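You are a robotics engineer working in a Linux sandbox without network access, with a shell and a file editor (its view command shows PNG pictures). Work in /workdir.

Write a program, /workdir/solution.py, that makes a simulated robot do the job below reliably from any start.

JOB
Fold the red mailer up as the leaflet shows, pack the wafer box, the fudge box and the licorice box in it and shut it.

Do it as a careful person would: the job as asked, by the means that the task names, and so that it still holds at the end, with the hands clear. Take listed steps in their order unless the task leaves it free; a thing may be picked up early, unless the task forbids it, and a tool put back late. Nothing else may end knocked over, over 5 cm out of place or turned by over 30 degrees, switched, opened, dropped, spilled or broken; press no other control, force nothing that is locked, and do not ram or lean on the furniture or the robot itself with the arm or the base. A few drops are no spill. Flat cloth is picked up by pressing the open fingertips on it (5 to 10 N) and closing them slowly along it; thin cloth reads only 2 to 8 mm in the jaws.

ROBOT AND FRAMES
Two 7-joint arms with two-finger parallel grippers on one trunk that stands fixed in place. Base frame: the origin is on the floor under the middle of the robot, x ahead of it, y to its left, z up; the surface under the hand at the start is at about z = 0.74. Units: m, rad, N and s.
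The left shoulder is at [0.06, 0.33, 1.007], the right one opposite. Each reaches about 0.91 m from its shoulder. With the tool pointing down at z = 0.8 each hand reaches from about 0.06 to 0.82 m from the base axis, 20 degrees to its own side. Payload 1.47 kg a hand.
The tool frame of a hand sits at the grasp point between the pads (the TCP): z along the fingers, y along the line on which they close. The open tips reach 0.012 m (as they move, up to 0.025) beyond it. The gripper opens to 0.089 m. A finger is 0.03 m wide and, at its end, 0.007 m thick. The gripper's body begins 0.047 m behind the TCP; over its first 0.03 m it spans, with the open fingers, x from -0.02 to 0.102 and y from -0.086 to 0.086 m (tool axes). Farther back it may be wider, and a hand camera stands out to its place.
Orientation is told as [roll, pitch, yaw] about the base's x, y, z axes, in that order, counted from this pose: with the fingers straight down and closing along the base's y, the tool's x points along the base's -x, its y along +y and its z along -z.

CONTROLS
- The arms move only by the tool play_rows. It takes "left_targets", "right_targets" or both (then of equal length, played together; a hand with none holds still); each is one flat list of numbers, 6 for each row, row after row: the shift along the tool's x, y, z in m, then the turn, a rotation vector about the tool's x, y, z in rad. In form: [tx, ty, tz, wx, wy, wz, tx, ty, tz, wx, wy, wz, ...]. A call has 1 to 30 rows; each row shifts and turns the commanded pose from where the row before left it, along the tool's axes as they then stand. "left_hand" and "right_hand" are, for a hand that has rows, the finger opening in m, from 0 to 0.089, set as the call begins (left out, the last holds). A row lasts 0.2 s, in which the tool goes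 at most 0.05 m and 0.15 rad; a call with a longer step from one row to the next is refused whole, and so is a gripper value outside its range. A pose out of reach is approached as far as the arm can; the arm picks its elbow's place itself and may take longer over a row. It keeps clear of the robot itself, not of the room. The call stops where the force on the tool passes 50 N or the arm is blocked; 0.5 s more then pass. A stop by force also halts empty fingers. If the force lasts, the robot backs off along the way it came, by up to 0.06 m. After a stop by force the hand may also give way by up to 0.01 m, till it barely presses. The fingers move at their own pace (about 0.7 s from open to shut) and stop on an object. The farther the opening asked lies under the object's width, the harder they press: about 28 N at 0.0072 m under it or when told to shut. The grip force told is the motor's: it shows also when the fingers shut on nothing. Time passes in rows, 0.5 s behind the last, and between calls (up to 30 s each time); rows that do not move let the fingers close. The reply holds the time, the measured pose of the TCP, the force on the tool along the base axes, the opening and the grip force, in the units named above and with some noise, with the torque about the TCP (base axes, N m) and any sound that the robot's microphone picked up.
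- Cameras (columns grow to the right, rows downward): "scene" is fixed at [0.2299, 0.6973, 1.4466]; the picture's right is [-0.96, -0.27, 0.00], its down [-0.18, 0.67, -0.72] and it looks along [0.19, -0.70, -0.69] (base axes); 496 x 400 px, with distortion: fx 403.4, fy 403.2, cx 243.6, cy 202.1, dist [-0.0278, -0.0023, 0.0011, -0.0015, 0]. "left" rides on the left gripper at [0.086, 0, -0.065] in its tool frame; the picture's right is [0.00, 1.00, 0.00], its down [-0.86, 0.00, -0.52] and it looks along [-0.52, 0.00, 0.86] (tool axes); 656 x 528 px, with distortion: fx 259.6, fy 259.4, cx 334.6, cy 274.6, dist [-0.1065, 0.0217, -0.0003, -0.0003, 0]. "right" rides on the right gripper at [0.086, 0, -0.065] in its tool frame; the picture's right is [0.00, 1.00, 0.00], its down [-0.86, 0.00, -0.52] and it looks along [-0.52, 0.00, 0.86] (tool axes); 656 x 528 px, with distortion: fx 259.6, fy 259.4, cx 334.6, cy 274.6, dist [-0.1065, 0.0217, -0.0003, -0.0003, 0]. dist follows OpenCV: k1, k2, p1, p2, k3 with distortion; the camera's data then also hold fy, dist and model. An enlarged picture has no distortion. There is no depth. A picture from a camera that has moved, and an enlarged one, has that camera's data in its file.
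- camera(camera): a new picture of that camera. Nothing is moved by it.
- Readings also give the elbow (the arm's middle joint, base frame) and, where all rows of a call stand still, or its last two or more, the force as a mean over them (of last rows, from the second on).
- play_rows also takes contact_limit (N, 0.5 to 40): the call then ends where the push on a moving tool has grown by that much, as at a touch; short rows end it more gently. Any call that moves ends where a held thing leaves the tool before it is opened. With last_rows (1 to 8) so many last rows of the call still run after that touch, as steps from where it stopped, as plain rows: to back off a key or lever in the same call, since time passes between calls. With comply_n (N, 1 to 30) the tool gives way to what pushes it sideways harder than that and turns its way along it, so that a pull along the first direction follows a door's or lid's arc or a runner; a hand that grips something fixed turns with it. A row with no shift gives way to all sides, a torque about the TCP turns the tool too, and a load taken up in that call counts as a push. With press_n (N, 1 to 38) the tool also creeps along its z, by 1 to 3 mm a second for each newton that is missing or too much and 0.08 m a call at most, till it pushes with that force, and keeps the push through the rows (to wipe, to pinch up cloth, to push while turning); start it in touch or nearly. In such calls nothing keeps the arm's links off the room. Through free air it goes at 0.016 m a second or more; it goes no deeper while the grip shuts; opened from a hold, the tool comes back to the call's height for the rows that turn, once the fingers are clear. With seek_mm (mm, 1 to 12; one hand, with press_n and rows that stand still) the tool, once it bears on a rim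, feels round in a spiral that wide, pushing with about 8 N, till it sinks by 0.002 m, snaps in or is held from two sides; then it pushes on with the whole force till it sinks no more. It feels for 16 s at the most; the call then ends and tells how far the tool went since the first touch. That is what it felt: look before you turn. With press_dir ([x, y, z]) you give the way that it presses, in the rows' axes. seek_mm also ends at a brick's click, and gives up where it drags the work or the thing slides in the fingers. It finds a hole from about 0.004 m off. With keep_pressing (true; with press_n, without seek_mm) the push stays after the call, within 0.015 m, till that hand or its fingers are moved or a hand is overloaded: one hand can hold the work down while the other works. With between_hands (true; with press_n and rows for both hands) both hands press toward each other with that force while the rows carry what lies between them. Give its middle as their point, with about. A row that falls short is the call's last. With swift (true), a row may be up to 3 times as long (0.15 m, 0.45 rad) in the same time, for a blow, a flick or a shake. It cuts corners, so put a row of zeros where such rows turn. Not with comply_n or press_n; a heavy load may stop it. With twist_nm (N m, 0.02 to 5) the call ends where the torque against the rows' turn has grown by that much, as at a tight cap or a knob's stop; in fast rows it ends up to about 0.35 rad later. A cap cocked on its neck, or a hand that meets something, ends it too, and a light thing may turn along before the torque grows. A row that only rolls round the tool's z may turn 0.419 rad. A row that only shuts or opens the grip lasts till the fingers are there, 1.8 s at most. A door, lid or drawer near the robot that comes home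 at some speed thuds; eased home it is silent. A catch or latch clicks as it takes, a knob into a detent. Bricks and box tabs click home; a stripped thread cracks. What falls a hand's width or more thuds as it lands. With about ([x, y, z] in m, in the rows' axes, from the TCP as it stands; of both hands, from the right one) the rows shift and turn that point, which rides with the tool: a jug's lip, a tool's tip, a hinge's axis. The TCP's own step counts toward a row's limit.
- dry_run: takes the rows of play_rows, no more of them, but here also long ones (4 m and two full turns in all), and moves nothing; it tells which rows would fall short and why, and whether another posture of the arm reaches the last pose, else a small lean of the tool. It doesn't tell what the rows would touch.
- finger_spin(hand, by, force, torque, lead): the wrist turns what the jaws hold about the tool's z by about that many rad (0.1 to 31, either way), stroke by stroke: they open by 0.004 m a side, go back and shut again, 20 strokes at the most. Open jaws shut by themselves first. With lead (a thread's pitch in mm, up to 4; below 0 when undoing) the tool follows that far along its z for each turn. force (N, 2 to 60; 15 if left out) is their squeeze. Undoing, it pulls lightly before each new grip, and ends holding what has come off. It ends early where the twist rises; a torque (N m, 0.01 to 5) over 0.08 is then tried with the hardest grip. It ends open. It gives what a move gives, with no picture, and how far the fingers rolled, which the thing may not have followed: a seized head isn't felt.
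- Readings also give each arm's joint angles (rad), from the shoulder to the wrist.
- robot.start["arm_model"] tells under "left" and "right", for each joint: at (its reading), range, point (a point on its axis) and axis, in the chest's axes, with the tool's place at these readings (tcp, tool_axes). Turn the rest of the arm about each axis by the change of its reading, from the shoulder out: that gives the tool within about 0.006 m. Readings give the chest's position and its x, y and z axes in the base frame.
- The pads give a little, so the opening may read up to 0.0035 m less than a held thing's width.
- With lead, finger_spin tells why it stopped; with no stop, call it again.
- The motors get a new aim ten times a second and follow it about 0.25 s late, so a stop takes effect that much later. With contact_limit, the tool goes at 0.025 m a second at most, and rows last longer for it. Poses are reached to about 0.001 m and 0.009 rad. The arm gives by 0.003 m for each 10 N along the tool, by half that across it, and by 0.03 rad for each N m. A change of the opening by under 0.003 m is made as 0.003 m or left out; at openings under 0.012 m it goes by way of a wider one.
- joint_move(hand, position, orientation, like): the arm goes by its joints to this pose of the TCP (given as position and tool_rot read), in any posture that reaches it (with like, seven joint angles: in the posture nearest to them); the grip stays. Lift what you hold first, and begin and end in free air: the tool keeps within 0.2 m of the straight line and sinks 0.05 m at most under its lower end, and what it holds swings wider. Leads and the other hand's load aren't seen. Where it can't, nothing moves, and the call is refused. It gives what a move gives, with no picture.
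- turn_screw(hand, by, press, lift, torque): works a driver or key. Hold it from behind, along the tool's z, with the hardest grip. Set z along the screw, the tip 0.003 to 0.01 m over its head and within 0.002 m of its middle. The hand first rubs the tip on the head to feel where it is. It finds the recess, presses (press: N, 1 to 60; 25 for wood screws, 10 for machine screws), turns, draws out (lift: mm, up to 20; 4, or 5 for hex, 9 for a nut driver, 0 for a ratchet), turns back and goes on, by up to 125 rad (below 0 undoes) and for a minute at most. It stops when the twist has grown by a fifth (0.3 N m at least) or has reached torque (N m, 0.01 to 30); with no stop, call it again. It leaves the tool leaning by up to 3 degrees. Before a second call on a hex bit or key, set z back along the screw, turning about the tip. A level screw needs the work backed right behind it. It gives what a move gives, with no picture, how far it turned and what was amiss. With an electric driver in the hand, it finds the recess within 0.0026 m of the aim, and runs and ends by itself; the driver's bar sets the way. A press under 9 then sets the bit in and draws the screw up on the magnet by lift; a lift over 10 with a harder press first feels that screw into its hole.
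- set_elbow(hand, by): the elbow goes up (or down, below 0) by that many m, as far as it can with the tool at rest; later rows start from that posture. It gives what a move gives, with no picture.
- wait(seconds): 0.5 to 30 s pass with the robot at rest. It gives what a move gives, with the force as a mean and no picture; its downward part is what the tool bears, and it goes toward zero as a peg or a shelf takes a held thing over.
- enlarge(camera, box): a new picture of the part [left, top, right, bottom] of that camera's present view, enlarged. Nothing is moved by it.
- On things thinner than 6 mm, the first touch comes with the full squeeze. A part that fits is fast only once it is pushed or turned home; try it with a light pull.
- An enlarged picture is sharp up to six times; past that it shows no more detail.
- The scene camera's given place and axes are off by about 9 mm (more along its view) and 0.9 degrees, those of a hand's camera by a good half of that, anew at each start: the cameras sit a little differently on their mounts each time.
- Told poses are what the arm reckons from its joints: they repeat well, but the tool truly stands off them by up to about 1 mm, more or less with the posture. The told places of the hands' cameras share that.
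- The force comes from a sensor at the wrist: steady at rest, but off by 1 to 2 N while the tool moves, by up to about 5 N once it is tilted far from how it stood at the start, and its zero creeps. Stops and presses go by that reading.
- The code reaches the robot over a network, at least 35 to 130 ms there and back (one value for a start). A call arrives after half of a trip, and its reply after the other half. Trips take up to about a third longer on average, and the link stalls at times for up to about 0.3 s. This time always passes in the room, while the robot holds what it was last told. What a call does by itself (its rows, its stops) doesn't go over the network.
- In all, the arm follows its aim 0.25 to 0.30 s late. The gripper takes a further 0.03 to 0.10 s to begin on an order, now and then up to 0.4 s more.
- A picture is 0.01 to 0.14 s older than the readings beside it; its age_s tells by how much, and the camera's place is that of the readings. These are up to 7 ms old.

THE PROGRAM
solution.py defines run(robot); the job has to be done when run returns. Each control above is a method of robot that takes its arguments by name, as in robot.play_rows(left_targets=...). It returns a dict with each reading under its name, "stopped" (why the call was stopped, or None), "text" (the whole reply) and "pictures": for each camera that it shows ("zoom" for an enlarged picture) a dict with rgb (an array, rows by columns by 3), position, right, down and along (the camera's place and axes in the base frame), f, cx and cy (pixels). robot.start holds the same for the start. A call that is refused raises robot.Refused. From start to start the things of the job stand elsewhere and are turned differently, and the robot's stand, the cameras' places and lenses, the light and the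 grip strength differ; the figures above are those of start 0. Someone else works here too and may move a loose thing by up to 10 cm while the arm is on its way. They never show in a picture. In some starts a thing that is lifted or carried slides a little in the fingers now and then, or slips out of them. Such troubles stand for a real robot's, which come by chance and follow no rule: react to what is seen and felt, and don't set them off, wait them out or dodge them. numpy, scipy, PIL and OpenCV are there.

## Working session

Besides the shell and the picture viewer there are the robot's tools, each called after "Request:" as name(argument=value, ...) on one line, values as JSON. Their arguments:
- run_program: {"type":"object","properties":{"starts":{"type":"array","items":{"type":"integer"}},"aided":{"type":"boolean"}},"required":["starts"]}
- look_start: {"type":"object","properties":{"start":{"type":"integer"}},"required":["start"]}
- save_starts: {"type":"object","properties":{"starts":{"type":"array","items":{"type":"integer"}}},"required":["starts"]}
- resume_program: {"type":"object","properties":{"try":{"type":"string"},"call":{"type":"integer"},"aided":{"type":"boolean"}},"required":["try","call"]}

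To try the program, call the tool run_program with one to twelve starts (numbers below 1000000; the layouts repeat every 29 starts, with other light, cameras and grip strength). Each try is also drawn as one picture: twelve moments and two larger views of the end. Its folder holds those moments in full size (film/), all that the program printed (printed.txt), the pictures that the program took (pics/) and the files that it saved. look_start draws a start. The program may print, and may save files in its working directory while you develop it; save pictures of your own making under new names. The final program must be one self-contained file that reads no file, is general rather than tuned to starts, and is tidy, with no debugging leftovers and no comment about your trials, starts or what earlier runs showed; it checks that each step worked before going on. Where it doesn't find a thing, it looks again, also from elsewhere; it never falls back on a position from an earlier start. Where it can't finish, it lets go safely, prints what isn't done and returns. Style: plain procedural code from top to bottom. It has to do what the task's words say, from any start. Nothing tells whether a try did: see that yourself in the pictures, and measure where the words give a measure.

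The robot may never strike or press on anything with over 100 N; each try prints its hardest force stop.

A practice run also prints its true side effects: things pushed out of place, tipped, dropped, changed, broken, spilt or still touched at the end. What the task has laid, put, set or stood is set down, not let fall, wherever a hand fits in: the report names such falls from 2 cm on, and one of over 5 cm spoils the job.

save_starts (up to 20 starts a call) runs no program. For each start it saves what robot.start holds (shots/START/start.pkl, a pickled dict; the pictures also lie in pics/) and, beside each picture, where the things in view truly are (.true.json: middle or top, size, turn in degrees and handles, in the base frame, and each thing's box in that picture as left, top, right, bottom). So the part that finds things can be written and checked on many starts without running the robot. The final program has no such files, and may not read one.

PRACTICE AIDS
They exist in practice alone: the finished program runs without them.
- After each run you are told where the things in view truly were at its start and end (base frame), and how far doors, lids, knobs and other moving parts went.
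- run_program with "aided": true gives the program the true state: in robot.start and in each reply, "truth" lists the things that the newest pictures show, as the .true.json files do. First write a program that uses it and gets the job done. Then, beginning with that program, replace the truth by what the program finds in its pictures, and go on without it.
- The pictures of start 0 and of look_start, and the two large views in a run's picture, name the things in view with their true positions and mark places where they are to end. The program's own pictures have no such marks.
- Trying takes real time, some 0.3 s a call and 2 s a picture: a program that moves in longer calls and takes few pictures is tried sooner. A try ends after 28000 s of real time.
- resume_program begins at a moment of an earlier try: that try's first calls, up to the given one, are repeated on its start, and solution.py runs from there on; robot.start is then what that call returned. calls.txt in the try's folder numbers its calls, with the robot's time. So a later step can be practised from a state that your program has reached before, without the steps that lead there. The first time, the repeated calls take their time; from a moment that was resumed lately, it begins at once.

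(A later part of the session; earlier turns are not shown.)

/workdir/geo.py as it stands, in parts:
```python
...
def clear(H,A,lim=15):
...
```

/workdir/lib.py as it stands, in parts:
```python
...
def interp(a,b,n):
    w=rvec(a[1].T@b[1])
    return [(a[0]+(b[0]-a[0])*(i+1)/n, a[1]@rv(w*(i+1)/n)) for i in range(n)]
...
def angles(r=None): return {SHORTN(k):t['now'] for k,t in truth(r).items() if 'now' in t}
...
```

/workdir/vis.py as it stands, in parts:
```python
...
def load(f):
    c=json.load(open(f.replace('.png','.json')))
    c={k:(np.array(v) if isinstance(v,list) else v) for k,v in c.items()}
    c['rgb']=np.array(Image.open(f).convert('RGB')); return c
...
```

```bash
mkdir -p /workdir/src && cd /workdir/src && cat > a_core.py <<'EOF'
"""Fold the red mailer, pack the three boxes into it and shut it.

Lengths are in mm and angles in degrees, except in calls to the robot. World frame: the base
frame with z counted from the table top. Mailer frame: origin in the middle of the mailer's
floor, u toward the lid, v to the left, z up. A pose is a pair (position, rotation matrix).
"""
import cv2
import numpy as np
from scipy.spatial.transform import Rotation

LEFT, RIGHT = 'left', 'right'
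SIDE = {LEFT: 1, RIGHT: -1}
OTHER = {LEFT: RIGHT, RIGHT: LEFT}
TABLE = np.array([0.0, 0.0, 740.0])
DOWN = np.diag([-1.0, 1.0, -1.0])
FINGER_EDGE = 15.4
RIGHT_LIMIT = -460

S = {}


# ---------------------------------------------------------------- poses

def cos(angle):
    return np.cos(np.radians(angle))


def sin(angle):
    return np.sin(np.radians(angle))


def wrap(angle, period=360):
    return (angle + period / 2) % period - period / 2


def turn(x=0.0, y=0.0, z=0.0):
    return Rotation.from_rotvec([x, y, z], degrees=True).as_matrix()


def turn_between(first, second):
    return Rotation.from_matrix(first.T @ second).as_rotvec()


def aim(yaw, lean_u=0, lean_v=0):
    """Hand pointing down, its camera toward -u at yaw 0, its wrist leaning toward u and v."""
    return turn(-lean_v, lean_u) @ turn(z=yaw) @ DOWN


def fingertip(opening=0, edge=0):
    """The middle of the fingertips in the tool frame, or with edge=1 their edge on the camera's side."""
    return np.array([edge * FINGER_EDGE, 0, np.interp(opening, [0, 20, 50, 65, 89], [24.2, 25.2, 22.8, 19.7, 12])])


def tip_at(u, v, z, rotation, opening=0, edge=0):
    return np.array([u, v, z]) - rotation @ fingertip(opening, edge), rotation


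def edge_at(yaw, out, across, z, lean):
    """The shut fingers' edge, `out` from the mailer's middle in the direction `yaw` and facing it."""
    return tip_at(*turn(z=yaw) @ [out, across, z], turn(z=yaw) @ aim(0, lean), edge=1)


def carried(place, pose):
    """A pose given in the frame that lies at place = (x, y, yaw)."""
    rotation = turn(z=place[2])
    return rotation @ pose[0] + [place[0], place[1], 0], rotation @ pose[1]


def to_world(pose):
    return carried(S['place'], pose)


def to_mailer(pose):
    x, y, yaw = S['place']
    return turn(z=-yaw) @ (pose[0] - [x, y, 0]), turn(z=-yaw) @ pose[1]


def measured(hand):
    reading = S['reading']
    rotation = Rotation.from_euler('xyz', reading[hand + '_tool_rot']).as_matrix() @ DOWN
    return np.array(reading[hand + '_position']) * 1000 - TABLE, rotation


def tip_now(hand, edge=0):
    position, rotation = to_mailer(measured(hand))
    return position + rotation @ fingertip(0, edge)


def shifted(hand, du=0, dv=0, dz=0):
    position, rotation = to_mailer(S['target'][hand])
    return position + [du, dv, dz], rotation


def force(hand):
    return turn(z=-S['place'][2]) @ S['reading'][hand + '_ft_force']


def opening(hand):
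    return S['reading'][hand + '_gripper_width'] * 1000


def subdivide(start, path, step, angle=0.12):
    poses = []
    for end in path:
        shift, rotation = end[0] - start[0], turn_between(start[1], end[1])
        count = int(max(1, np.ceil(np.linalg.norm(shift) / step), np.ceil(np.linalg.norm(rotation) / angle)))
        for part in np.arange(1, count + 1) / count:
            poses.append((start[0] + part * shift, start[1] @ Rotation.from_rotvec(part * rotation).as_matrix()))
        start = end
    return poses


# ---------------------------------------------------------------- arm postures

def arm_chain(hand, joints):
    """Joint points, joint axes, TCP and tool rotation for each row of joint angles."""
    model = S['arm_model'][hand]
    rotation = np.tile(np.eye(3), (len(joints), 1, 1))
    origin = np.tile(S['chest'], (len(joints), 1))
    points, axes = [], []
    for k in range(7):
        point, axis = 1000 * np.array(model['point'][k]), np.array(model['axis'][k])
        points.append(origin + rotation @ point)
        axes.append(rotation @ axis)
        step = Rotation.from_rotvec(np.outer(joints[:, k] - model['at'][k], axis)).as_matrix()
        origin = origin + np.einsum('nij,nj->ni', rotation, point - step @ point)
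        rotation = rotation @ step
    tcp = origin + rotation @ (1000 * np.array(model['tcp']))
    return np.stack(points, 1), np.stack(axes, 1), tcp, rotation @ np.transpose(model['tool_axes'])


def follow(hand, joints, pose, steps, free=(1, 1, 1, 1, 1, 1, 1)):
    """Joint angles near the given ones that reach the pose, and by how much they miss it."""
    for _ in range(steps):
        points, axes, tcp, tool = arm_chain(hand, joints)
        error = np.hstack([pose[0] - tcp, 300 * Rotation.from_matrix(pose[1] @ tool.transpose(0, 2, 1)).as_rotvec()])
        jacobian = np.dstack([np.cross(axes, tcp[:, None] - points), 300 * axes]) * np.array(free)[:, None]
        square = jacobian.transpose(0, 2, 1) @ jacobian + 200 * np.eye(6)
        change = (jacobian @ np.linalg.solve(square, error[..., None]))[..., 0]
        joints = joints + change / np.maximum(1, np.abs(change).max(1, keepdims=True) / 0.3)
    return joints, np.linalg.norm(error, axis=1)


def posture_margin(hand, joints):
    """How far (rad) each posture stays from joint stops, full stretch, the body and the right wall."""
    low, high = np.transpose(S['arm_model'][hand]['range'])
    points, axes, _, _ = arm_chain(hand, joints)
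    margins = [2 * (joints - low).min(1), 2 * (high - joints).min(1), joints[:, 3] - 0.4, 3.1 - joints[:, 3],
               2.6 - joints[:, 5], (points[:, 3, 2] - 300) / 200, (SIDE[hand] * points[:, 3, 1] - 20) / 200]
    if hand == RIGHT:
        bulge = points[:, 3, 1] - 125 * np.abs(axes[:, 3, 1]) - 45
        margins.append((np.minimum(bulge, points[:, 4, 1] - 90) - RIGHT_LIMIT) / 100 + 0.2)
    return np.min(margins, axis=0)


def best_posture(hand, path):
    """The joint angles at the start of a path (world frame) from which the arm follows it best."""
    wrist = path[0][0] - 247 * path[0][1][:, 2] - arm_chain(hand, np.zeros((1, 7)))[0][0, 0]
    heading = -SIDE[hand] * np.arctan2(wrist[1], wrist[0])
    start = np.array([[heading - 0.6 * elbow, 0.2, elbow, 2.0, roll, 0.9, spin]
                      for elbow in np.linspace(-1.5, 1.5, 11) for roll in (-1.2, 0, 1.2) for spin in (-2, 0, 2)])
    start, _ = follow(hand, start, path[0], 50, free=(1, 1, 0, 1, 1, 1, 1))
    start[:, ::2] = wrap(start[:, ::2], 2 * np.pi)
    joints, margin, travel = start, np.full(len(start), 0.7), 0
    for pose in path[:1] + subdivide(path[0], path[1:], 40, 0.2):
        before = joints
        joints, miss = follow(hand, joints, pose, 4)
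        margin = np.minimum(margin, posture_margin(hand, joints) - miss / 10)
        travel = np.maximum(travel, np.abs(joints - before).max(1))
    best = np.argmax(margin - 0.08 * np.abs(start[:, 2]) - 0.5 * travel)
    return start[best], margin[best]


# ---------------------------------------------------------------- moving

def play(hand, poses, **options):
    rows, last = [], S['target'][hand]
    for pose in poses:
        rows += [*last[1].T @ (pose[0] - last[0]) / 1000, *turn_between(last[1], pose[1])]
        last = pose
    S['reading'] = S['robot'].play_rows(**{hand + '_targets': [float(x) for x in rows]}, **options)
    S['target'][hand] = measured(hand) if S['reading']['stopped'] or 'press_n' in options else last
    return S['reading']['stopped']


def move(hand, path, step=30, grip=None, slack=15, **options):
    """Move along poses given in the mailer frame. True if a contact limit ended the move."""
    if grip is not None:
        options[hand + '_hand'] = grip / 1000
    poses = subdivide(S['target'][hand], [to_world(pose) for pose in path], step)
    while poses:
        stopped = play(hand, poses[:30], **options)
        position, rotation = measured(hand)
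        if stopped and 'left the tool' in stopped:
            gaps = [np.linalg.norm(p - position) + 200 * np.linalg.norm(turn_between(r, rotation)) for p, r in poses[:30]]
            poses = subdivide((position, rotation), poses[int(np.argmin(gaps)):], step)
        elif stopped and 'contact_limit' in options:
            return True
        elif stopped or np.linalg.norm(position - S['target'][hand][0]) > slack:
            S['target'][hand] = position, rotation
            raise RuntimeError(f'the {hand} hand did not get where it was sent ({stopped or "fell short"})')
        else:
            poses = poses[30:]
    return False


def touch(hand, pose, limit, step=2):
    return move(hand, [pose], step=step, contact_limit=limit)


def set_grip(hand, width, rows=4):
    move(hand, [shifted(hand)] * rows, grip=width, slack=40)


def wait(seconds):
    S['reading'] = S['robot'].wait(seconds=seconds)


def swing_to(hand, path):
    """Go by the joints to the first pose of the path, in the posture that suits all of it."""
    path = [to_world(pose) for pose in path]
    joints, _ = best_posture(hand, path)
    low, high = np.transpose(S['arm_model'][hand]['range'])
    S['reading'] = S['robot'].joint_move(
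        hand=hand, position=[float(x) for x in (path[0][0] + TABLE) / 1000],
        orientation=[float(x) for x in Rotation.from_matrix(path[0][1] @ DOWN).as_euler('xyz')],
        like=[float(x) for x in np.clip(joints, low, high)])
    S['target'][hand] = measured(hand)
    if np.linalg.norm(S['target'][hand][0] - path[0][0]) > 15:
        raise RuntimeError(f'the {hand} arm did not reach its next place')


def raised(pose, height):
    return np.array([pose[0][0], pose[0][1], max(pose[0][2], height)]), pose[1]


def travel_height():
    """TCP height at which a hand passes over the mailer as it now stands."""
    return max(panel[:, 2].max() for panel in panel_outlines(S['fold']).values()) + 90


def approach(hand, path, grip=0):
    """Come over the start of the path, look where the mailer lies now, and go down to it."""
    for _ in range(3):
        height, before = travel_height(), S['place'].copy()
        move(hand, [raised(shifted(hand), height)], slack=60)
        swing_to(hand, [raised(path[0], height)] + path)
        look(hand)
        if np.hypot(*(S['place'] - before)[:2]) < 20 and abs(S['place'][2] - before[2]) < 6:
            break
    move(hand, [raised(path[0], height), path[0]], grip=grip)


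def withdraw(hand):
    """Let go of the mailer and wait above the hand's own side of it."""
    S['target'][hand] = measured(hand)
    move(hand, [raised(shifted(hand, dz=20), min(travel_height(), 160))], slack=60)
    position, rotation = shifted(hand)
    position[1] = SIDE[hand] * max(SIDE[hand] * position[1], 270)
    S['target'][hand] = measured(hand)
    move(hand, [(position, rotation)], slack=60)


def press_down(hand, newtons, rows=8, **options):
    """Press on what lies under the fingers; slanted toward the shoulder, as the arm yields outward."""
    position, rotation = S['target'][hand]
    inward = (arm_chain(hand, np.zeros((1, 7)))[0][0, 0] - position) * [1, 1, 0]
    way = 0.2 * inward / np.linalg.norm(inward) + [0, 0, -1]
    play(hand, [(position, rotation)] * rows, press_n=newtons, keep_pressing=True,
         press_dir=[float(x) for x in rotation.T @ way / np.linalg.norm(way)], **options)


def pin(hand, u, v, rotation, spread=0, z=3, newtons=26, then=()):
    """Hold the mailer down with the fingertips at this point of it."""
    z += FINGER_EDGE * abs(rotation[2, 0]) + (4.7 + spread / 2) * abs(rotation[2, 1])
    path = [tip_at(u, v, z + height, rotation, spread) for height in (50, 6, -6)]
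    approach(hand, path + [carried(place, path[1]) for place in then], grip=spread)
    move(hand, path[1:2])
    if not touch(hand, path[2], 4):
        raise RuntimeError('the mailer was not under the holding hand')
    press_down(hand, newtons)
EOF
cat > c_steps.py <<'EOF'


# ---------------------------------------------------------------- sliding the mailer

def slide_to(goal):
    """Slide the mailer over the table to goal = (x, y, yaw) under the left hand's spread fingers."""
    for _ in range(4):
        miss = np.array(goal) - S['place']
        if np.hypot(*miss[:2]) < 10 and abs(miss[2]) < 4:
            return
        way = lambda: [np.array([*(turn(z=-S['place'][2]) @ [*(goal - S['place'])[:2], 0])[:2], goal[2] - S['place'][2]]) * part
                       for part in np.linspace(0, 1, 7)[1:]]
        pin(LEFT, 0, 190, aim(90), spread=74, newtons=14, then=way())
        start = shifted(LEFT)
        move(LEFT, [carried(place, start) for place in way()], step=12, press_n=14)
        S['place'] = np.array(goal, float)
        S['target'][LEFT] = measured(LEFT)
        move(LEFT, [raised(shifted(LEFT), 140)], slack=60)
        look(LEFT)
    raise RuntimeError('the mailer would not slide to the working place')


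# ---------------------------------------------------------------- folding

def peel(hand, yaw, hinge, length, across, push, top=38):
    """Lift a panel off the table by its free edge: push against the edge and go up round the crease."""
    at = lambda out, z: edge_at(yaw, hinge + out, across, z, -2)
    outward = turn(z=yaw)[:, 0]
    for _ in range(3):
        move(hand, [at(length + 6, 40), at(length + 6, 8)])
        touch(hand, at(length + 6, -6), 2)
        floor = tip_now(hand, 1)[2]
        move(hand, [at(length + 6, floor + 0.8)])
        touch(hand, at(length - 8, floor + 0.8), 3, step=1)
        out = tip_now(hand, 1) @ outward - hinge + 0.5
        move(hand, [at(out + 0.5, floor + 0.8), at(out, floor - 2)])
        arc = [at(out - length * (1 - cos(a)), floor - 2 + length * sin(a)) for a in top * np.linspace(0, 1, 17)[1:] ** 1.3]
        move(hand, [shifted(hand)] * 5 + arc, press_n=push, press_dir=[float(x) for x in at(0, 0)[1].T @ -outward])
        note('peel out %.1f floor %.1f' % (out, floor), hand)
        if force(hand) @ outward > 1.5:
            return
        move(hand, [shifted(hand, *10 * outward), at(length + 16, 40)], slack=40)
        look(hand)
    raise RuntimeError('a panel did not come off the table')


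def fold_front_wall(hand=RIGHT):
    sg = SIDE[hand]
    pin(OTHER[hand], 15, -25 * sg, aim(180, 10, -35 * sg))
    rise = [edge_at(180, 51.5 + 63 * cos(a) + 1.5 * sin(a) - np.interp(a, [20, 70], [4, 1.5]), -45 * sg,
                    max(63 * sin(a) - 13, 1.5), -1) for a in range(12, 90, 6)]
    over = [edge_at(180, 51.5 + 48 * cos(a) + 1.5 * sin(a), -45 * sg, 1.5 + 48 * sin(a) - 1.5 * cos(a), (a - 90) / 2)
            for a in range(90, 154, 7)]
    approach(hand, [edge_at(180, 120, 25 * sg, z, -2) for z in (40, 0)] + rise + over)
    peel(hand, 180, 51.5, 62.5, 25 * sg, 13)
    move(hand, [shifted(hand, du=-10), edge_at(180, 130, 25 * sg, 40, -2)], slack=40)
    move(hand, [edge_at(180, 125, -45 * sg, 40, -1)])
    look(hand)
    move(hand, [edge_at(180, 122, -45 * sg, 1.5, -1)] + rise + over)
    note('front over', hand)
    wait(15)
    move(hand, over[::-1] + [edge_at(180, 72, -45 * sg, 52, -1), edge_at(180, 82, -45 * sg, 120, -1)])
    look(hand)
    withdraw(hand)
    withdraw(OTHER[hand])


def fold_back_wall():
    def arc(radius, start):
        return [edge_at(0, 51.5 + (radius - np.interp(a, [0, 15, 30, 45, 90, 140], [2, 3, 4, 2, 4, 25])) * cos(a), -45,
                        max((radius - np.interp(a, [0, 15, 30, 45, 90, 140], [2, 3, 4, 2, 4, 25])) * sin(a)
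                            - np.interp(a, [30, 60, 90, 140], [13, 20, 20, 0]), 1.9), -1)
                for a in np.r_[start, 6, 8, np.linspace(15, 135, 13)]]
    on_lid = lambda r, a: edge_at(0, 51.5 + r * cos(a) + 1.5 * sin(a), -45, 1.5 + r * sin(a) - 1.5 * cos(a), 22)
    over = [on_lid(190, 135), on_lid(140, 134), on_lid(75, 138), on_lid(75, 149)]
    pin(RIGHT, 170, 0, aim(0, -35), spread=50)
    approach(LEFT, [edge_at(0, 276, 15, z, -2) for z in (40, 0)] + arc(217, 4) + over)
    peel(LEFT, 0, 214.5, 55.6, 15, 11)
    move(LEFT, [shifted(LEFT, du=10), edge_at(0, 280, 15, 45, -2)], slack=40)
    withdraw(RIGHT)
    pin(RIGHT, 0, -195, aim(90, 0, -10), spread=50)
    move(LEFT, [edge_at(0, 277, -45, 45, -1)])
    look(LEFT)
    move(LEFT, [edge_at(0, 277, -45, 1.9, -1)])
    touch(LEFT, edge_at(0, 253, -45, 1.9, -1), 1.5, step=1)
    reach, height = tip_now(LEFT, 1)[0] - 51.5, 55.6 * sin(S['fold']['tuck']) + 1.5
    move(LEFT, arc(np.hypot(reach, height), np.degrees(np.arctan2(height, reach))), step=12)
    note('back 135', LEFT)
    move(LEFT, over, step=12)
    note('back over', LEFT)
    wait(15)
    move(LEFT, [on_lid(80, 130), on_lid(190, 125), on_lid(260, 120)], step=20)
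    look(LEFT)
    withdraw(LEFT)
    withdraw(RIGHT)


def pin_floor(hand):
    pin(hand, 0, 48 * SIDE[hand], aim(8 * SIDE[hand], -6, 8 * SIDE[hand]))


def fold_ear(hand, end):
    """Take the wall (end: 1 back, -1 front) between the fingers from the side, so that one folds its ear in."""
    sg = SIDE[hand]

    def at(inward, v, width, dz=0):
        rotation = aim(90 * sg, 0, sg * np.interp(v, [90, 122], [62, 56])) @ turn(z=10 * sg if end > 0 else 0)
        return tip_at(end * (53.5 - inward + width / 2), sg * v, 38 + dz, rotation, width, 1)
    push = [at(10, 120, 46), at(26, 108, 46), at(33, 90, 46), at(33, 83, 46)]
    approach(hand, [at(-25, 165, 46, 25), at(-25, 122, 46)] + push + [at(10.5, 64, 10)], grip=46)
    move(hand, [at(-25, 122, 46)])
    move(hand, push, step=8)
    for width, v in ((33, 72), (25, 66), (17, 64), (10, 64)):
        move(hand, [at(width + 0.5, v, width)] * 2, grip=width)
    wait(3)
    note('ear', hand)
    move(hand, [at(26, 72, 32), at(32, 85, 32), at(32, 110, 32), at(32, 165, 32, 25), at(32, 200, 32, 60)], step=12, grip=32)


def raise_side(hand):
    """Peel the side flap up by its tab, which creases the inner wall, then swing the outer wall up."""
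    sg = SIDE[hand]
    at = lambda v, z, lean, u=0: edge_at(90 * sg, v, -sg * u, z, lean)
    under = [at(200, 49, 2), at(184, 48, 2), at(166, 44, 2), at(186, 42, 30, -8), at(184, 40, 60, -8)]
    up = [at(93.4 + 102 * cos(a), 1.5 + 102 * sin(a), 62, -16) for a in range(30, 106, 15)]
    approach(hand, [at(233, 40, -2), at(233, 0, -2)] + under + up)
    peel(hand, 90 * sg, 163, 64, 0, 14, top=36)
    move(hand, under, step=8, slack=40)
    move(hand, up, step=14, slack=40)
    note('side up', hand)
    wait(3)
    move(hand, [at(100, 135, 62, -16), at(215, 150, 62, -16)], slack=40)
    S['target'][hand] = measured(hand)
    look(hand)


def roll_side(hand):
    """Take the raised side between the fingers, fold its inner wall down and press the tab home."""
    sg = SIDE[hand]

    def at(v, z, width):
        rotation = aim(180, -np.interp(z, [35, 56], [38, 42]))
        return tip_at(np.interp(z, [35, 56], [17, 5]), sg * (v + width / 2), z, rotation, width)
    stages = [(54, [(185, 90), (100, 104), (66, 104), (52, 92), (48, 76), (48, 56)]), (44, [(52, 42)]),
              (30, [(66, 34)]), (18, [(78, 31)] * 2), (9, [(85.5, 30)] * 4)]
    approach(hand, [at(190, 150, 54)] + [at(v, z, width) for width, way in stages for v, z in way], grip=54)
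    for width, way in stages:
        move(hand, [at(v, z, width) for v, z in way], step=10, grip=width)
    clicked = False
    for z in range(24, 4, -2):
        move(hand, [at(85.5, z, 9)], slack=25)
        clicked = clicked or 'click' in S['reading']['text']
        if force(hand)[2] > (26 if clicked else 34):
            break
    note('rolled z%d %s' % (z, clicked), hand)


def release_side(hand):
    S['target'][hand] = measured(hand)
    set_grip(hand, 24)
    move(hand, [shifted(hand, du=-40, dz=70)], slack=40)
    withdraw(hand)


def pin_rim(hand):
    sg = SIDE[hand]
    pin(hand, -22, 103.4 * sg, aim(-90 * sg, 0, 15 * sg), spread=34, z=60, newtons=24)


def fold_wing(hand):
    """Take the upright lid between the fingers from the side, so that one folds its wing in."""
    sg = SIDE[hand]
    at = lambda inward, v, width, dz=0: tip_at(52.5 - inward + width / 2, sg * v, 132 + dz, aim(90 * sg, 0, 64 * sg), width, 1)
    push = [at(10, 118, 50), at(30, 102, 50), at(37, 82, 50), at(37, 75, 50)]
    approach(hand, [at(-25, 175, 50, 25), at(-25, 120, 50)] + push + [at(10.5, 56, 10)], grip=50)
    move(hand, [at(-25, 160, 50), at(-25, 120, 50)])
    move(hand, push, step=8)
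    for width, v in ((35, 64), (25, 58), (17, 56), (10, 56)):
        move(hand, [at(width + 0.5, v, width)] * 2, grip=width)
    wait(3)
    note('wing', hand)
    move(hand, [at(26, 64, 32), at(32, 77, 32), at(32, 102, 32), at(32, 170, 32, 25), at(32, 200, 32, 40)], step=12, grip=32)


def fold_tuck(hand):
    """Press the tuck flap down to a little past square; it has to keep some spring to hold the lid."""
    at = lambda a, depth: tip_at(52.5 - 55.6 * sin(a), 0, 164.6 + 55.6 * cos(a) + 1.5 * sin(a) - depth, aim(180))
    down = [at(a, np.interp(a, [18, 60], [3, 0.5])) for a in (18, 24, 32, 45, 60, 75, 88, 100)]
    approach(hand, [at(15, -40)] + down)
    move(hand, [at(15, -8)])
    touch(hand, at(15, 10), 2, step=1)
    move(hand, down, step=5)
    note('tuck', hand)
    move(hand, [at(80, -4), at(50, -6), at(40, -20)])


def shut_lid(hand):
    """Lead the lid down with its corner between the fingers, one holding the tuck flap in, then press it home."""
    sg = SIDE[hand]

    def inset(lid, lean, width):
        along, normal = np.array([sin(lid), -cos(lid)]), np.array([cos(lid), sin(lid)])
        flap = np.array([cos(lid + 116), sin(lid + 116)])
        return (1.5 + flap @ (width * np.array([cos(lean), sin(lean)]) - 1.5 * normal)) / (flap @ along)

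    def at(lid, lean, width, back=None, dz=0):
        back = inset(lid, lean, width) if back is None else back
        u = 51.5 - (100 - back) * sin(lid) + 1.5 * cos(lid) - width / 2 * cos(lean)
        z = 64.6 + (100 - back) * cos(lid) + 1.5 * sin(lid) - width / 2 * sin(lean)
        return tip_at(u, 15 * sg, z + dz, aim(-90 * sg, -lean), width)
    lead = [at(lid, max(0, lid - 32), 42) for lid in (0, 10, 20, 32, 45, 55, 60, 64, 68)]
    enter = [at(70, 18, 42, inset(68, 36, 42)), at(72, 0, 42, inset(68, 36, 42))]
    lower = [at(74, 0, 58, 36), at(76, 0, 58, 34), at(78, 0, 58, 32), at(84, 0, 58, 30)]
    approach(hand, [at(-3, 0, 48, dz=90)] + lead + enter + lower, grip=48)
    move(hand, [at(-3, 0, 48, dz=60)])
    move(hand, [at(-3, 0, 48, dz=20), at(-2, 0, 48)], step=8)
    move(hand, lead + enter, step=6, grip=42)
    note('entered', hand)
    move(hand, lower, step=6, grip=58)
    for lid in range(88, 100, 2):
        move(hand, [at(lid, 0, 58, 28)])
        if force(hand)[2] > 10:
            break
    note('pressed', hand)
    wait(10)
    move(hand, [shifted(hand, dz=80)])


# ---------------------------------------------------------------- packing

BOXES = {'licorice': dict(size=(60, 40, 18), spot=(8, -29, 3), yaw=0),
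         'fudge': dict(size=(70, 44, 20), spot=(8, 29, 3), yaw=0),
         'wafer': dict(size=(95, 44, 18), spot=(0, 0, 25), yaw=90)}


def pack(name):
    box = BOXES[name]
    _, width, height = box['size']
    x, y, z, yaw = S['boxes'][name]

    def over(dz, side):
        pose = tip_at(0, 0, z + height / 2 - 10 + dz, aim(0, -18), width)
        return to_mailer(carried((x, y, yaw + side), pose))
    side = max((0, 180), key=lambda side: best_posture(RIGHT, [to_world(over(dz, side)) for dz in (110, 0)])[1])
    move(RIGHT, [raised(shifted(RIGHT), 150)], slack=60)
    swing_to(RIGHT, [over(110, side), over(0, side)])
    look(RIGHT)
    x, y, z, yaw = S['boxes'][name]
    move(RIGHT, [over(40, side)], grip=width + 22)
    move(RIGHT, [over(0, side)], step=8)
    set_grip(RIGHT, width - 3, 6)
    move(RIGHT, [over(110, side)])
    note('picked ' + name, RIGHT)
    u, v, floor = box['spot']
    rotation = turn(0, -18 if box['yaw'] else 0) @ turn(z=box['yaw']) @ aim(0, -18)
    at = lambda du, dv, z: tip_at(u + du, v + dv, z, rotation, width)
    low = floor + height - 10
    way = [at(-35, -230 - v, 125), at(-35, 0, 120), at(-12, 0, 88), at(0, 0, 60), at(0, 0, low + 12)]
    swing_to(RIGHT, way)
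    move(RIGHT, way[1:2])
    move(RIGHT, way[2:], step=12)
    touch(RIGHT, at(0, 0, low - 4), 2, step=1)
    note('down ' + name, RIGHT)
    move(RIGHT, [shifted(RIGHT, dz=1)] * 3, grip=width + 6)
    move(RIGHT, way[3:0:-1], step=15)
    look(RIGHT)
    move(RIGHT, way[:1])


# ---------------------------------------------------------------- the job

def begin(robot):
    start = robot.start
    S.update(robot=robot, reading=start, arm_model=start['arm_model'], chest=np.array(start['chest position']) * 1000 - TABLE,
             fold={name: 0.0 for name in PANELS}, place=np.zeros(3))
    S['target'] = {hand: measured(hand) for hand in SIDE}


def fold_ears():
    for hand in (RIGHT, LEFT):
        pin_floor(OTHER[hand])
        fold_ear(hand, 1)
        fold_ear(hand, -1)
        look(hand)
        withdraw(hand)
        if hand == RIGHT:
            withdraw(LEFT)


def fold_sides():
    raise_side(LEFT)
    withdraw(RIGHT)
    pin_floor(LEFT)
    raise_side(RIGHT)
    roll_side(RIGHT)
    move(RIGHT, [shifted(RIGHT, dz=2)] * 3, grip=3)
    withdraw(LEFT)
    roll_side(LEFT)
    release_side(LEFT)
    release_side(RIGHT)


def close_mailer():
    pin_rim(LEFT)
    fold_wing(RIGHT)
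    withdraw(RIGHT)
    withdraw(LEFT)
    pin_rim(RIGHT)
    fold_wing(LEFT)
    fold_tuck(LEFT)
    shut_lid(LEFT)
    withdraw(LEFT)
    withdraw(RIGHT)
    look(LEFT)
EOF
cat > b_model.py <<'EOF'


# ---------------------------------------------------------------- the mailer's shape

def panels():
    """name: (parent, point on the crease, crease direction, outline in the flat blank)."""
    whole = lambda half: half + [(u, -v) for u, v in half[::-1]]
    table = {'floor': (None, (0, 0), (0, 1), whole([(-51.5, 93.4), (51.5, 93.4)])),
             'front': ('floor', (-51.5, 0), (0, 1), whole([(-51.5, 89.9), (-114, 89.9)])),
             'back': ('floor', (51.5, 0), (0, -1), whole([(51.5, 89.9), (114.6, 89.9)])),
             'lid': ('back', (114.6, 0), (0, -1), whole([(114.6, 82.1), (214.5, 82.1)])),
             'tuck': ('lid', (214.5, 0), (0, -1), whole([(214.5, 77), (252, 77), (264, 71), (270, 57)]))}
    ear = [(54.5, 89.9), (54.5, 132), (58, 135), (97, 135), (110, 112), (112, 89.9)]
    for hand, sg in SIDE.items():
        for name, parent, crease, outline in (
                ('back ear', 'back', 89.9, ear),
                ('front ear', 'front', 89.9, [(-u, v) for u, v in ear]),
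                ('wing', 'lid', 82.1, [(117, 82.1), (124, 100), (140, 119), (165, 137), (192, 137), (211, 82.1)]),
                ('outer', 'floor', 93.4, [(-53, 93.4), (53, 93.4), (53, 156.4), (-53, 156.4)]),
                ('top', f'{hand} outer', 156.4, [(-50, 156.4), (50, 156.4), (50, 163.2), (-50, 163.2)]),
                ('inner', f'{hand} top', 163.2, [(-49.5, 163.2), (49.5, 163.2), (46, 224), (-46, 224)])):
            table[f'{hand} {name}'] = parent, (0, sg * crease), (sg, 0), [(u, sg * v) for u, v in outline]
    return table


PANELS = panels()


def panel_frames(fold):
    frames = {None: (np.eye(3), np.array([0, 0, 1.5]))}
    for name, (parent, point, axis, _) in PANELS.items():
        rotation, origin = frames[parent]
        bend, point = turn(*fold[name] * np.array(axis)), np.array([*point, 0])
        frames[name] = rotation @ bend, origin + rotation @ (point - bend @ point)
    return frames


def panel_outlines(fold):
    frames = panel_frames(fold)
    return {name: np.array(PANELS[name][3]) @ frames[name][0][:, :2].T + frames[name][1] for name in PANELS}
EOF
cat > ../mock.py <<'EOF'
# kinematic mock: runs the steps with a teleporting robot, records posture margins
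import sys, pickle, numpy as np, time
src=''.join(open('/workdir/src/'+f).read() for f in ('a_core.py','b_model.py','c_steps.py'))
G={}; exec(src,G); globals().update({k:v for k,v in G.items() if not k.startswith('__')})
LOG=[]
class Mock:
    def __init__(s):
        s.start=pickle.load(open('/workdir/shots/4/start.pkl','rb')); s.r={k:v for k,v in s.start.items() if k!='pictures'}; s.r['text']='click'
    def setp(s,h,p,R):
        s.r=dict(s.r); s.r[h+'_position']=p; s.r[h+'_tool_rot']=Rotation.from_matrix(R@DOWN).as_euler('xyz')
    def play_rows(s,**k):
        h='left' if 'left_targets' in k else 'right'; p=np.array(s.r[h+'_position']); R=Rotation.from_euler('xyz',s.r[h+'_tool_rot']).as_matrix()@DOWN
        rows=np.reshape(k[h+'_targets'],(-1,6))
        if 'contact_limit' in k: rows=rows[:max(1,len(rows)//2)]
        q=np.array([s.r[h+'_joint angles']]); m=9
        for r in rows:
            p=p+R@r[:3]; R=R@Rotation.from_rotvec(r[3:]).as_matrix()
            q,e=follow(h,q,(p*1000-TABLE,R),3); mm=(posture_margin(h,q)-e/10)[0]
            if mm<m: m=mm; qm=q[0]
        s.setp(h,p,R); s.r[h+'_joint angles']=q[0]; s.r['stopped']='touch' if 'contact_limit' in k else None
        if 'press_dir' in k: s.r[h+'_ft_force']=-10*R@k['press_dir']
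        LOG.append((name(),h,m,qm)); return s.r
    def joint_move(s,hand,position,orientation,like):
        s.setp(hand,np.array(position),Rotation.from_euler('xyz',orientation).as_matrix()@DOWN); s.r[hand+'_joint angles']=like; return s.r
    def wait(s,seconds): return s.r
def name():
    f=sys._getframe(2); n=[]
    while f: n.append(f.f_code.co_name); f=f.f_back
    n=[x for x in n if x not in('play','move','touch','approach','set_grip','press_down','<module>','main','trial','<lambda>')]
    return n[0] if n[0]!='pin' else 'pin:'+n[1]
G['look']=lambda *a,**k:None; G['note']=lambda *a,**k:None
def trial(place,fold,f):
    LOG.clear(); begin(Mock()); S['place']=np.array(place,float); S['fold'].update(fold); f()
    out={}
    for n,h,m,q in LOG:
        k=n+'/'+h[0]
        if k not in out or m<out[k][0]: out[k]=(m,q)
    return out
def show(tag,out,lim=0.35,q=False):
    print(tag,'min %.2f'%min(v[0] for v in out.values()),' '.join('%s=%.2f%s'%(k,v[0],np.round(v[1],1) if q else '') for k,v in out.items() if v[0]<lim),flush=True)
UP={'front':87,'back':87,'tuck':16}
EOF
cd /workdir && cat > tmp/m1.py <<'EOF'
import sys; sys.path.insert(0,'/workdir')
from mock import *
t=time.time()
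for x,y in ((350,130),(350,220),(450,150),(540,130),(540,200)):
    show('front %d %d'%(x,y),trial((x,y,0),{},fold_front_wall),q=True)
for x,y in ((340,130),(340,220),(420,150),(450,130),(460,200)):
    show('back %d %d'%(x,y),trial((x,y,0),{'front':87},fold_back_wall),q=True)
print(time.time()-t)
EOF
python3 tmp/m1.py
```

```text
front 350 130 min -0.99 withdraw/r=-0.99[ 1.  -0.6 -0.2  2.8 -0.1  1.   0.9]
front 350 220 min -0.59 withdraw/r=-0.59[-1.2  0.6  2.2  2.6 -0.6  1.1  1.4]
front 450 150 min -0.06 withdraw/r=-0.06[ 0.5 -0.3  0.1  2.5  0.1  0.9  0.6]
front 540 130 min 0.12 withdraw/r=0.12[ 0.3 -0.1  0.2  2.3  0.   0.9  0.4]
front 540 200 min 0.37 
back 340 130 min -0.17 pin:fold_back_wall/r=0.02[ 0.3 -0.1  0.1  2.5 -1.1  0.2 -1.7] withdraw/r=0.02[ 0.3 -0.1  0.1  2.5 -1.1  0.2 -1.7] withdraw/l=-0.17[ 0.3 -0.6 -0.4  2.4 -0.2  1.7 -3.1]
back 340 220 min -0.89 fold_back_wall/l=0.27[ 0.2 -0.7  0.4  2.8  0.3  1.  -2.8] withdraw/r=0.33[ 0.2 -0.3  0.5  2.5  0.4  0.8  2. ] withdraw/l=-0.89[-0.2 -0.4 -0.2  2.3 -0.2  1.6 -3.5]
back 420 150 min -0.59 pin:fold_back_wall/r=0.31[ 0.5  0.2 -0.2  2.3 -0.9  0.2 -1.9] withdraw/r=0.03[-0.3  0.5  1.   1.8  2.8 -0.9 -0.8] withdraw/l=-0.59[-0.2 -0.2 -0.   2.1 -0.1  1.6 -3.3]
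back 450 130 min -0.41 pin:fold_back_wall/r=0.28[ 0.5  0.2 -0.1  2.2 -0.8  0.2 -2. ] fold_back_wall/l=0.03[ 0.3  1.3  0.   0.6 -0.   1.2 -2.8] peel/l=0.31[ 0.3  1.1 -0.   1.  -0.   1.1 -2.9] withdraw/r=0.28[ 0.5  0.2 -0.1  2.2 -0.8  0.2 -2. ] withdraw/l=-0.41[ 0.2 -0.1 -0.3  2.  -0.1  1.6 -3.3]
back 460 200 min -0.76 pin:fold_back_wall/r=0.29[ 0.9  1.1 -0.1  1.1 -0.7  0.7 -1.8] fold_back_wall/l=0.18[ 0.1  1.2  0.3  0.8 -0.3  1.2 -2.8] peel/l=0.33[ 0.   1.1  0.3  1.  -0.3  1.  -2.9] withdraw/l=-0.76[-0.4 -0.   0.1  2.  -0.1  1.6 -3.4]
4.1324145793914795
```

```bash
cd /workdir && python3 - <<'EOF'
import re
s=open('src/a_core.py').read()
a=s.index('def withdraw(hand):'); b=s.index('def press_down')
s=s[:a]+'''def withdraw(hand):
    """Lift the hand clear and park it on its own side, its camera on the mailer."""
    sg = SIDE[hand]
    rise(hand)
    swing_to(hand, [to_mailer((np.array([440, 150 + 290 * sg, 300]), aim(-90 * sg, 0, 15 * sg)))])


'''+s[b:]
s=s.replace('''def approach(hand, path, grip=0):''','''def rise(hand, height=None):
    """Go straight up. A press that was kept ends on the way and leaves the hand a little short."""
    S['target'][hand] = measured(hand)
    move(hand, [raised(shifted(hand), height or travel_height())], slack=60)
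    S['target'][hand] = measured(hand)


def approach(hand, path, grip=0):''')
s=s.replace("        move(hand, [raised(shifted(hand), height)], slack=60)\n","        rise(hand)\n")
open('src/a_core.py','w').write(s)
s=open('src/c_steps.py').read()
s=s.replace("""        S['target'][LEFT] = measured(LEFT)
        move(LEFT, [raised(shifted(LEFT), 140)], slack=60)
""","""        rise(LEFT)
""").replace("    move(RIGHT, [raised(shifted(RIGHT), 150)], slack=60)\n","    rise(RIGHT, 150)\n")
s=s.replace("""    move(hand, over[::-1] + [edge_at(180, 72, -45 * sg, 52, -1), edge_at(180, 82, -45 * sg, 120, -1)])
""","""    move(hand, over[::-1] + [edge_at(180, 72, -45 * sg, 52, -1), edge_at(180, 82, -45 * sg, 120, -1)])
    S['fold']['front'] = 87
""").replace("""on_lid(260, 120)], step=20)
""","""on_lid(260, 120)], step=20)
    S['fold']['back'] = 87
""").replace("    rise = [edge_at(180","    up = [edge_at(180").replace("+ rise + over","+ up + over")
open('src/c_steps.py','w').write(s)
EOF
cat > tmp/m1.py <<'EOF'
import sys; sys.path.insert(0,'/workdir')
from mock import *
for x,y in ((350,130),(350,220),(450,150),(540,130),(540,200)):
    show('front %d %d'%(x,y),trial((x,y,0),{},fold_front_wall),q=True)
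for x,y,a in ((340,130,0),(340,220,0),(340,220,10),(420,150,0),(450,130,0),(450,130,15),(460,200,0),(460,200,15)):
    show('back %d %d %d'%(x,y,a),trial((x,y,a),{'front':87},fold_back_wall),q=True)
for x,y,a in ((470,130,0),(470,220,0),(420,150,0),(520,150,0),(450,280,0)):
    show('ears %d %d %d'%(x,y,a),trial((x,y,a),UP,lambda:(fold_ears(),fold_sides(),close_mailer())),q=True)
EOF
python3 tmp/m1.py
```

```text
front 350 130 min 0.48 
front 350 220 min 0.50 
front 450 150 min 0.53 
front 540 130 min 0.53 
front 540 200 min 0.52 
back 340 130 0 min 0.44 
back 340 220 0 min 0.27 fold_back_wall/l=0.27[ 0.2 -0.7  0.4  2.8  0.3  1.  -2.8]
back 340 220 10 min 0.26 rise/r=0.26[ 1.1 -0.1 -0.3  2.   0.1  1.2  2.2] fold_back_wall/l=0.30[ 0.4 -0.6  0.2  2.8  0.2  1.  -2.4]
back 420 150 0 min 0.38 
back 450 130 0 min 0.03 fold_back_wall/l=0.03[ 0.3  1.3  0.   0.6 -0.   1.2 -2.8] peel/l=0.31[ 0.3  1.1 -0.   1.  -0.   1.1 -2.9]
back 450 130 15 min 0.29 fold_back_wall/l=0.29[ 0.2  1.1  0.   1.  -0.   1.1 -2.6]
back 460 200 0 min 0.18 pin:fold_back_wall/r=0.29[ 0.9  1.1 -0.1  1.1 -0.7  0.7 -1.8] fold_back_wall/l=0.18[ 0.1  1.2  0.3  0.8 -0.3  1.2 -2.8] peel/l=0.33[ 0.   1.1  0.3  1.  -0.3  1.  -2.9]
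back 460 200 15 min 0.22 rise/r=0.29[ 0.9  1.1 -0.1  1.1 -0.6  0.5 -2.1] pin:fold_back_wall/r=0.22[ 0.9  1.1 -0.1  1.1 -0.6  0.5 -2.1] fold_back_wall/l=0.32[ 0.1  1.1  0.   1.  -0.   1.1 -2.7]
ears 470 130 0 min -0.77 rise/l=0.25[ 1.6 -1.1 -1.3  2.8 -1.9  1.1  1.6] rise/r=-0.77[ 1.5 -0.1 -1.4  2.1  1.1  1.2 -2. ] raise_side/r=0.16[-2.4 -0.2  2.4  2.4  1.4  1.2 -2.5] roll_side/l=0.26[ 1.3 -1.2 -1.5  2.8 -2.1  0.9  1.3] release_side/l=0.25[ 1.6 -1.1 -1.4  2.8 -2.   1.1  1.6] shut_lid/l=0.25[-0.8 -0.4  1.5  2.8 -0.1 -0.2  2.4]
ears 470 220 0 min -0.55 rise/l=-0.55[ 0.6 -0.3 -0.2  2.7  2.1 -0.3 -1.9] rise/r=-0.26[ 0.7 -0.2 -0.3  2.3  1.2  1.  -2. ] raise_side/r=0.33[ 0.7  0.2 -0.3  2.4  1.5  1.  -2.4] roll_side/l=0.34[-1.  -0.6  0.8  2.8  1.5  0.5 -1.5] release_side/l=0.33[-0.9 -0.3  1.2  2.7  2.4  0.1 -2. ] shut_lid/l=0.25[-1.1 -1.2  1.4  2.6  1.3  1.1  0.9]
ears 420 150 0 min -1.28 rise/l=-0.09[-0.3 -0.9  1.1  3.   1.3  0.3 -0.4] rise/r=-1.28[-2.1  0.6  2.4  2.5  0.9  0.9 -1.8] fold_ear/r=0.15[-1.3 -1.2  1.8  2.5  2.3  1.8 -2.3] raise_side/r=-0.19[-1.9  0.   2.   2.6  1.4  1.1 -2.5] roll_side/l=0.10[-0.9 -1.1  1.   3.   1.7  0.8 -1.2] release_side/l=0.14[-0.6 -0.8  1.5  2.9  2.   0.3 -0.9] shut_lid/l=0.25[-0.5 -1.2  1.6  2.8  1.7  0.6  1.2]
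ears 520 150 0 min -0.22 rise/r=-0.22[ 0.7 -0.  -0.6  2.1  1.2  1.2 -2. ] fold_ear/r=0.31[ 0.7  1.1 -0.5  1.7 -1.3 -1.3  0.5]
ears 450 280 0 min 0.01 rise/l=0.12[-0.6 -0.8  0.6  3.   1.3  0.4 -1.1] rise/r=0.01[ 0.5 -0.1  0.   2.3  1.4  0.9 -1.9] roll_side/l=0.28[-1.  -0.5  1.1  2.8  2.1  0.4 -1.8] release_side/l=0.21[-0.9 -0.5  1.1  2.9  2.1  0.3 -1.8] shut_lid/l=0.18[-0.9 -1.1  1.5  2.9  2.   0.7  0.5]
```

```bash
cd /workdir && python3 - <<'EOF'
s=open('src/a_core.py').read()
s=s.replace("swing_to(hand, [raised(path[0], height)] + path)","swing_to(hand, [raised(path[0], height)] + path + [raised(path[-1], height)])")
open('src/a_core.py','w').write(s)
s=open('src/c_steps.py').read()
s=s.replace("""    approach(hand, [at(233, 40, -2), at(233, 0, -2)] + under + up)""","""    away = [at(100, 135, 62, -16), at(215, 150, 62, -16), at(240, 200, 25, -16)]
    approach(hand, [at(233, 40, -2), at(233, 0, -2)] + under + up + away)""")
s=s.replace("move(hand, [at(100, 135, 62, -16), at(215, 150, 62, -16)], slack=40)","move(hand, away, slack=40)")
s=s.replace("""def slide_to(goal):""","""def free_of_boxes(place, reach):
    \"\"\"Whether the blank, with `reach` for its right flap, stays off the boxes and the board round them.\"\"\"
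    for box in S['boxes'].values():
        u, v, _ = turn(z=-place[2]) @ [box[0] - place[0], box[1] - place[1], 0]
        for low, high in (((-53, -235), (53, 0)), ((-20, -reach), (20, 0)), ((-114, -140), (214, 0))):
            if np.hypot(*(np.clip((u, v), low, high) - (u, v))) < 85:
                return False
    return True


def working_place(x_low, x_high, best, reach=235):
    \"\"\"The place nearest to best = (x, y, yaw) that is clear of the boxes.\"\"\"
    places = [(x, y, best[2] + yaw) for x in np.linspace(min(x_low, x_high), x_high, 5) for y in range(130, 300, 10) for yaw in range(-15, 16, 5)]
    places.sort(key=lambda place: np.linalg.norm((np.array(place) - best) / (40, 40, 10)))
    return np.array(next((place for place in places if free_of_boxes(place, reach)), places[0]))


def slide_to(goal):""")
s+='''

def fold_walls():
    near, far = S['table']
    slide_to(working_place(near + 140, max(near + 140, min(far - 325, 435)), (420, 160, 0)))
    fold_front_wall()
    slide_to(working_place(near + 50, max(near + 50, min(far - 325, 435)), (S['place'][0], S['place'][1], np.interp(near, [300, 400], [0, 12]))))
    fold_back_wall()
    slide_to(working_place(max(near + 90, 460), max(460, min(far - 180, 520)), (500, 170, 0), reach=272))
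'''
open('src/c_steps.py','w').write(s)
import pickle,json
am=pickle.load(open('shots/4/start.pkl','rb'))['arm_model']
open('src/dev.py','w').write('''

# ================= DEV OVERLAY =================
import pickle, json, types, traceback
np.set_printoptions(precision=1, suppress=True, linewidth=200)
ARM=%s
EDGE=[.19,.395,.335,.25,.24,.395,.395,.285,.39,.195,.38,.39,.285,.23,.39,.385,.30,.21,.295,.205,.245,.23,.285,.21,.295,.26,.375,.39,.40]
LAY=%s
'''%(json.dumps({h:{k:v for k,v in am[h].items() if k!='slides'} for h in am}), [[round(c*1000) for c in [t for t in (lambda J:J if isinstance(J,list) else J['things'])(json.load(open('shots/%d/pics/000_scene.true.json'%k))) if t['name']=='red mailer'][0]['centre'][:2]] for k in range(29)])+'''D={'log':[],'T':{},'pics':0,'seen':set()}
TN={'front wall':'front','back wall':'back','lid':'lid','tuck flap':'tuck'}
for _h in SIDE: TN.update({_h+' front ear':_h+' front ear',_h+' back ear':_h+' back ear',_h+' lid wing':_h+' wing',_h+' outer wall':_h+' outer',_h+' wall top':_h+' top',_h+' inner wall':_h+' inner'})
short=lambda k:''.join(w[0] for w in k.split()) if ' ' in k else k
def wrap_robot(robot):
    def make(n):
        def f(**k):
            r=getattr(robot,n)(**k)
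            T={t['name'].replace('red mailer ',''):t for t in r.get('truth',[])}; D['T'].update(T); D['now']=T
            D['log'].append((n,k,{a:b for a,b in r.items() if a not in('pictures',)},{c:{a:b for a,b in p.items() if a!='rgb'} for c,p in r.get('pictures',{}).items()},D.get('tag')))
            for l in r['text'].split('\\n'):
                if n in('camera','enlarge') or l.startswith(('stops so far','t: ','left_','right_','chest ','left joints allow','right joints allow','hardest press')) or 'left the tool' in l or 'as much as was asked' in l: continue
                print('  [%d] %s'%(len(D['log']),l[:170]))
            return r
        return f
    st=dict(robot.start)
    if 'left_position' not in st: st=robot.wait(seconds=0.5)
    st.setdefault('arm_model',ARM)
    D['T'].update({t['name'].replace('red mailer ',''):t for t in st.get('truth',[])})
    return types.SimpleNamespace(start=st,Refused=robot.Refused,**{n:make(n) for n in('play_rows','joint_move','wait','camera','enlarge')})
def true_place(T=None):
    T=T or D['T']; m=T['red mailer']; c=np.array(m['centre'])*1000; a=wrap(m['yaw']+90); num=den=0
    for k,(u,v) in {'front wall':(-51.5,0),'back wall':(51.5,0),'left outer wall':(0,93.4),'right outer wall':(0,-93.4)}.items():
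        if k in T:
            d=turn(z=-a)@(np.array(T[k]['pivot'])*1000-c)
            if np.hypot(d[0]-u,d[1]-v)<3: num+=u*d[1]-v*d[0]; den+=u*u+v*v
    return np.array([c[0],c[1],a+np.degrees(num/(den+12000))])
def true_fold(T=None): return {TN[k]:t['now'] for k,t in (T or D['T']).items() if k in TN and 'now' in t}
def true_boxes(): return {n:np.array([*(np.array(D['T'][n+' box']['centre'])*1000-TABLE),D['T'][n+' box']['yaw']]) for n in BOXES if n+' box' in D['T']}
def true_look(hand,*a,**k):
    import sys
    D['tag']=sys._getframe(1).f_code.co_name+':'+sys._getframe(2).f_code.co_name
    for c in D.get('cams',lambda h:[h])(hand): S['robot'].camera(camera=c)
    if 'red mailer' not in D['now']: S['robot'].camera(camera='scene')
    D['tag']=None
    old=S['place']; S['place']=true_place(); S['fold'].update(true_fold()); S['boxes']=true_boxes()
    if np.hypot(*(S['place']-old)[:2])>6 or abs(S['place'][2]-old[2])>2.5: print('  moved',S['place']-old,'->',S['place'])
def note(tag,hand=None):
    F=true_fold(); last=D.setdefault('lastfold',{}); ch=' '.join('%s=%.0f'%(short(k),v) for k,v in F.items() if abs(v-last.get(k,0))>2.5); last.update({k:v for k,v in F.items() if abs(v-last.get(k,0))>2.5})
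    d=true_place()-S['place']
    print('%d %s:'%(len(D['log']),tag),*(('F',force(hand).round(0),'w%.0f'%opening(hand)) if hand else ()),ch,d if np.abs(d).max()>2.5 else '')
def dev_run(robot,job):
    try:
        begin(wrap_robot(robot))
        if 'red mailer' in D['T']:
            S['place']=true_place(); k=int(np.argmin(np.linalg.norm(np.array(LAY)-S['place'][:2],axis=1))); S['table']=(EDGE[k]*1000,EDGE[k]*1000+480); S['boxes']=true_boxes(); S['fold'].update(true_fold())
        job()
    except Exception as e:
        print('FAILED',repr(e),[f.name+':%d'%f.lineno for f in traceback.extract_tb(e.__traceback__)][1:])
    pickle.dump(D['log'],open('log.pkl','wb'))
''')
EOF
cat > build.sh <<'EOF'
#!/bin/bash
cd /workdir; cat src/a_core.py src/b_*.py src/c_steps.py src/dev.py e1.py > solution.py; python3 -c "import ast;ast.parse(open('solution.py').read())"
EOF
chmod +x build.sh
cat > e1.py <<'EOF'
look=true_look
def job():
    print(S['place'],S['table'])
    withdraw(RIGHT); fold_walls(); note('walls')
def run(robot): dev_run(robot,job)
EOF
./build.sh; python3 tmp/m1.py | tail -5
```

```text
ears 470 130 0 min -0.77 rise/l=0.25[ 1.6 -1.1 -1.3  2.8 -1.9  1.1  1.6] rise/r=-0.77[ 1.5 -0.1 -1.4  2.1  1.1  1.2 -2. ] raise_side/r=0.15[-1.4 -1.2  1.6  2.1  1.3  1.3 -1.9] peel/r=0.13[-1.4 -1.2  1.7  2.1  1.3  1.3 -1.9] roll_side/l=0.26[ 1.3 -1.2 -1.5  2.8 -2.1  0.9  1.3] release_side/l=0.25[ 1.6 -1.1 -1.4  2.8 -2.   1.1  1.6] shut_lid/l=0.25[-0.8 -0.4  1.5  2.8 -0.1 -0.2  2.4]
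ears 470 220 0 min 0.06 rise/l=0.21[ 1.  -1.  -1.2  2.9 -1.7  0.7  1.2] rise/r=0.10[ 0.9  0.  -0.6  2.   1.2  1.1 -2. ] raise_side/r=0.06[ 0.   0.2  0.3  2.4  1.5  0.9 -2.4] roll_side/l=0.28[ 1.2 -1.  -1.4  2.8 -2.1  0.7  1.4] release_side/l=0.22[ 1.2 -0.9 -1.4  2.9 -2.1  0.7  1.4] shut_lid/l=0.25[-1.1 -1.2  1.4  2.6  1.3  1.1  0.9]
ears 420 150 0 min -0.98 rise/l=0.06[ 1.3 -1.2 -1.2  3.  -1.8  1.1  1.5] rise/r=-0.98[ 1.3 -0.4 -1.   2.3  1.   1.  -1.9] fold_ear/r=0.15[-1.3 -1.2  1.8  2.5  2.3  1.8 -2.3] raise_side/r=-0.10[-0.1 -0.   0.2  2.6  1.4  1.1 -2.5] roll_side/l=0.08[ 1.  -1.3 -1.4  3.  -2.1  0.9  1.3] release_side/l=0.06[ 1.3 -1.2 -1.3  3.  -2.   1.1  1.6] fold_wing/r=0.25[ 1.3  0.1 -1.2  2.1  1.3  1.3 -2. ] shut_lid/l=0.25[-0.5 -1.2  1.6  2.8  1.7  0.6  1.2]
ears 520 150 0 min 0.17 rise/r=0.17[ 0.7  0.2 -0.6  1.9  1.1  1.3 -2.1] fold_ear/r=0.31[ 0.7  1.1 -0.5  1.7 -1.3 -1.3  0.5] raise_side/r=0.29[-1.6 -1.   1.9  1.9  1.1  1.2 -1.7] peel/r=0.26[-1.6 -1.   1.9  1.9  1.1  1.1 -1.8]
ears 450 280 0 min 0.12 rise/l=0.12[-0.6 -0.8  0.6  3.   1.3  0.4 -1.1] rise/r=0.26[ 1.   0.  -0.6  2.1  1.4  1.  -2. ] raise_side/r=0.23[ 0.   0.2  0.5  2.3  1.6  0.8 -2.4] roll_side/l=0.28[-1.  -0.5  1.1  2.8  2.1  0.4 -1.8] release_side/l=0.21[-0.9 -0.5  1.1  2.9  2.1  0.3 -1.8] shut_lid/l=0.18[-0.9 -1.1  1.5  2.9  2.   0.7  0.5]
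```

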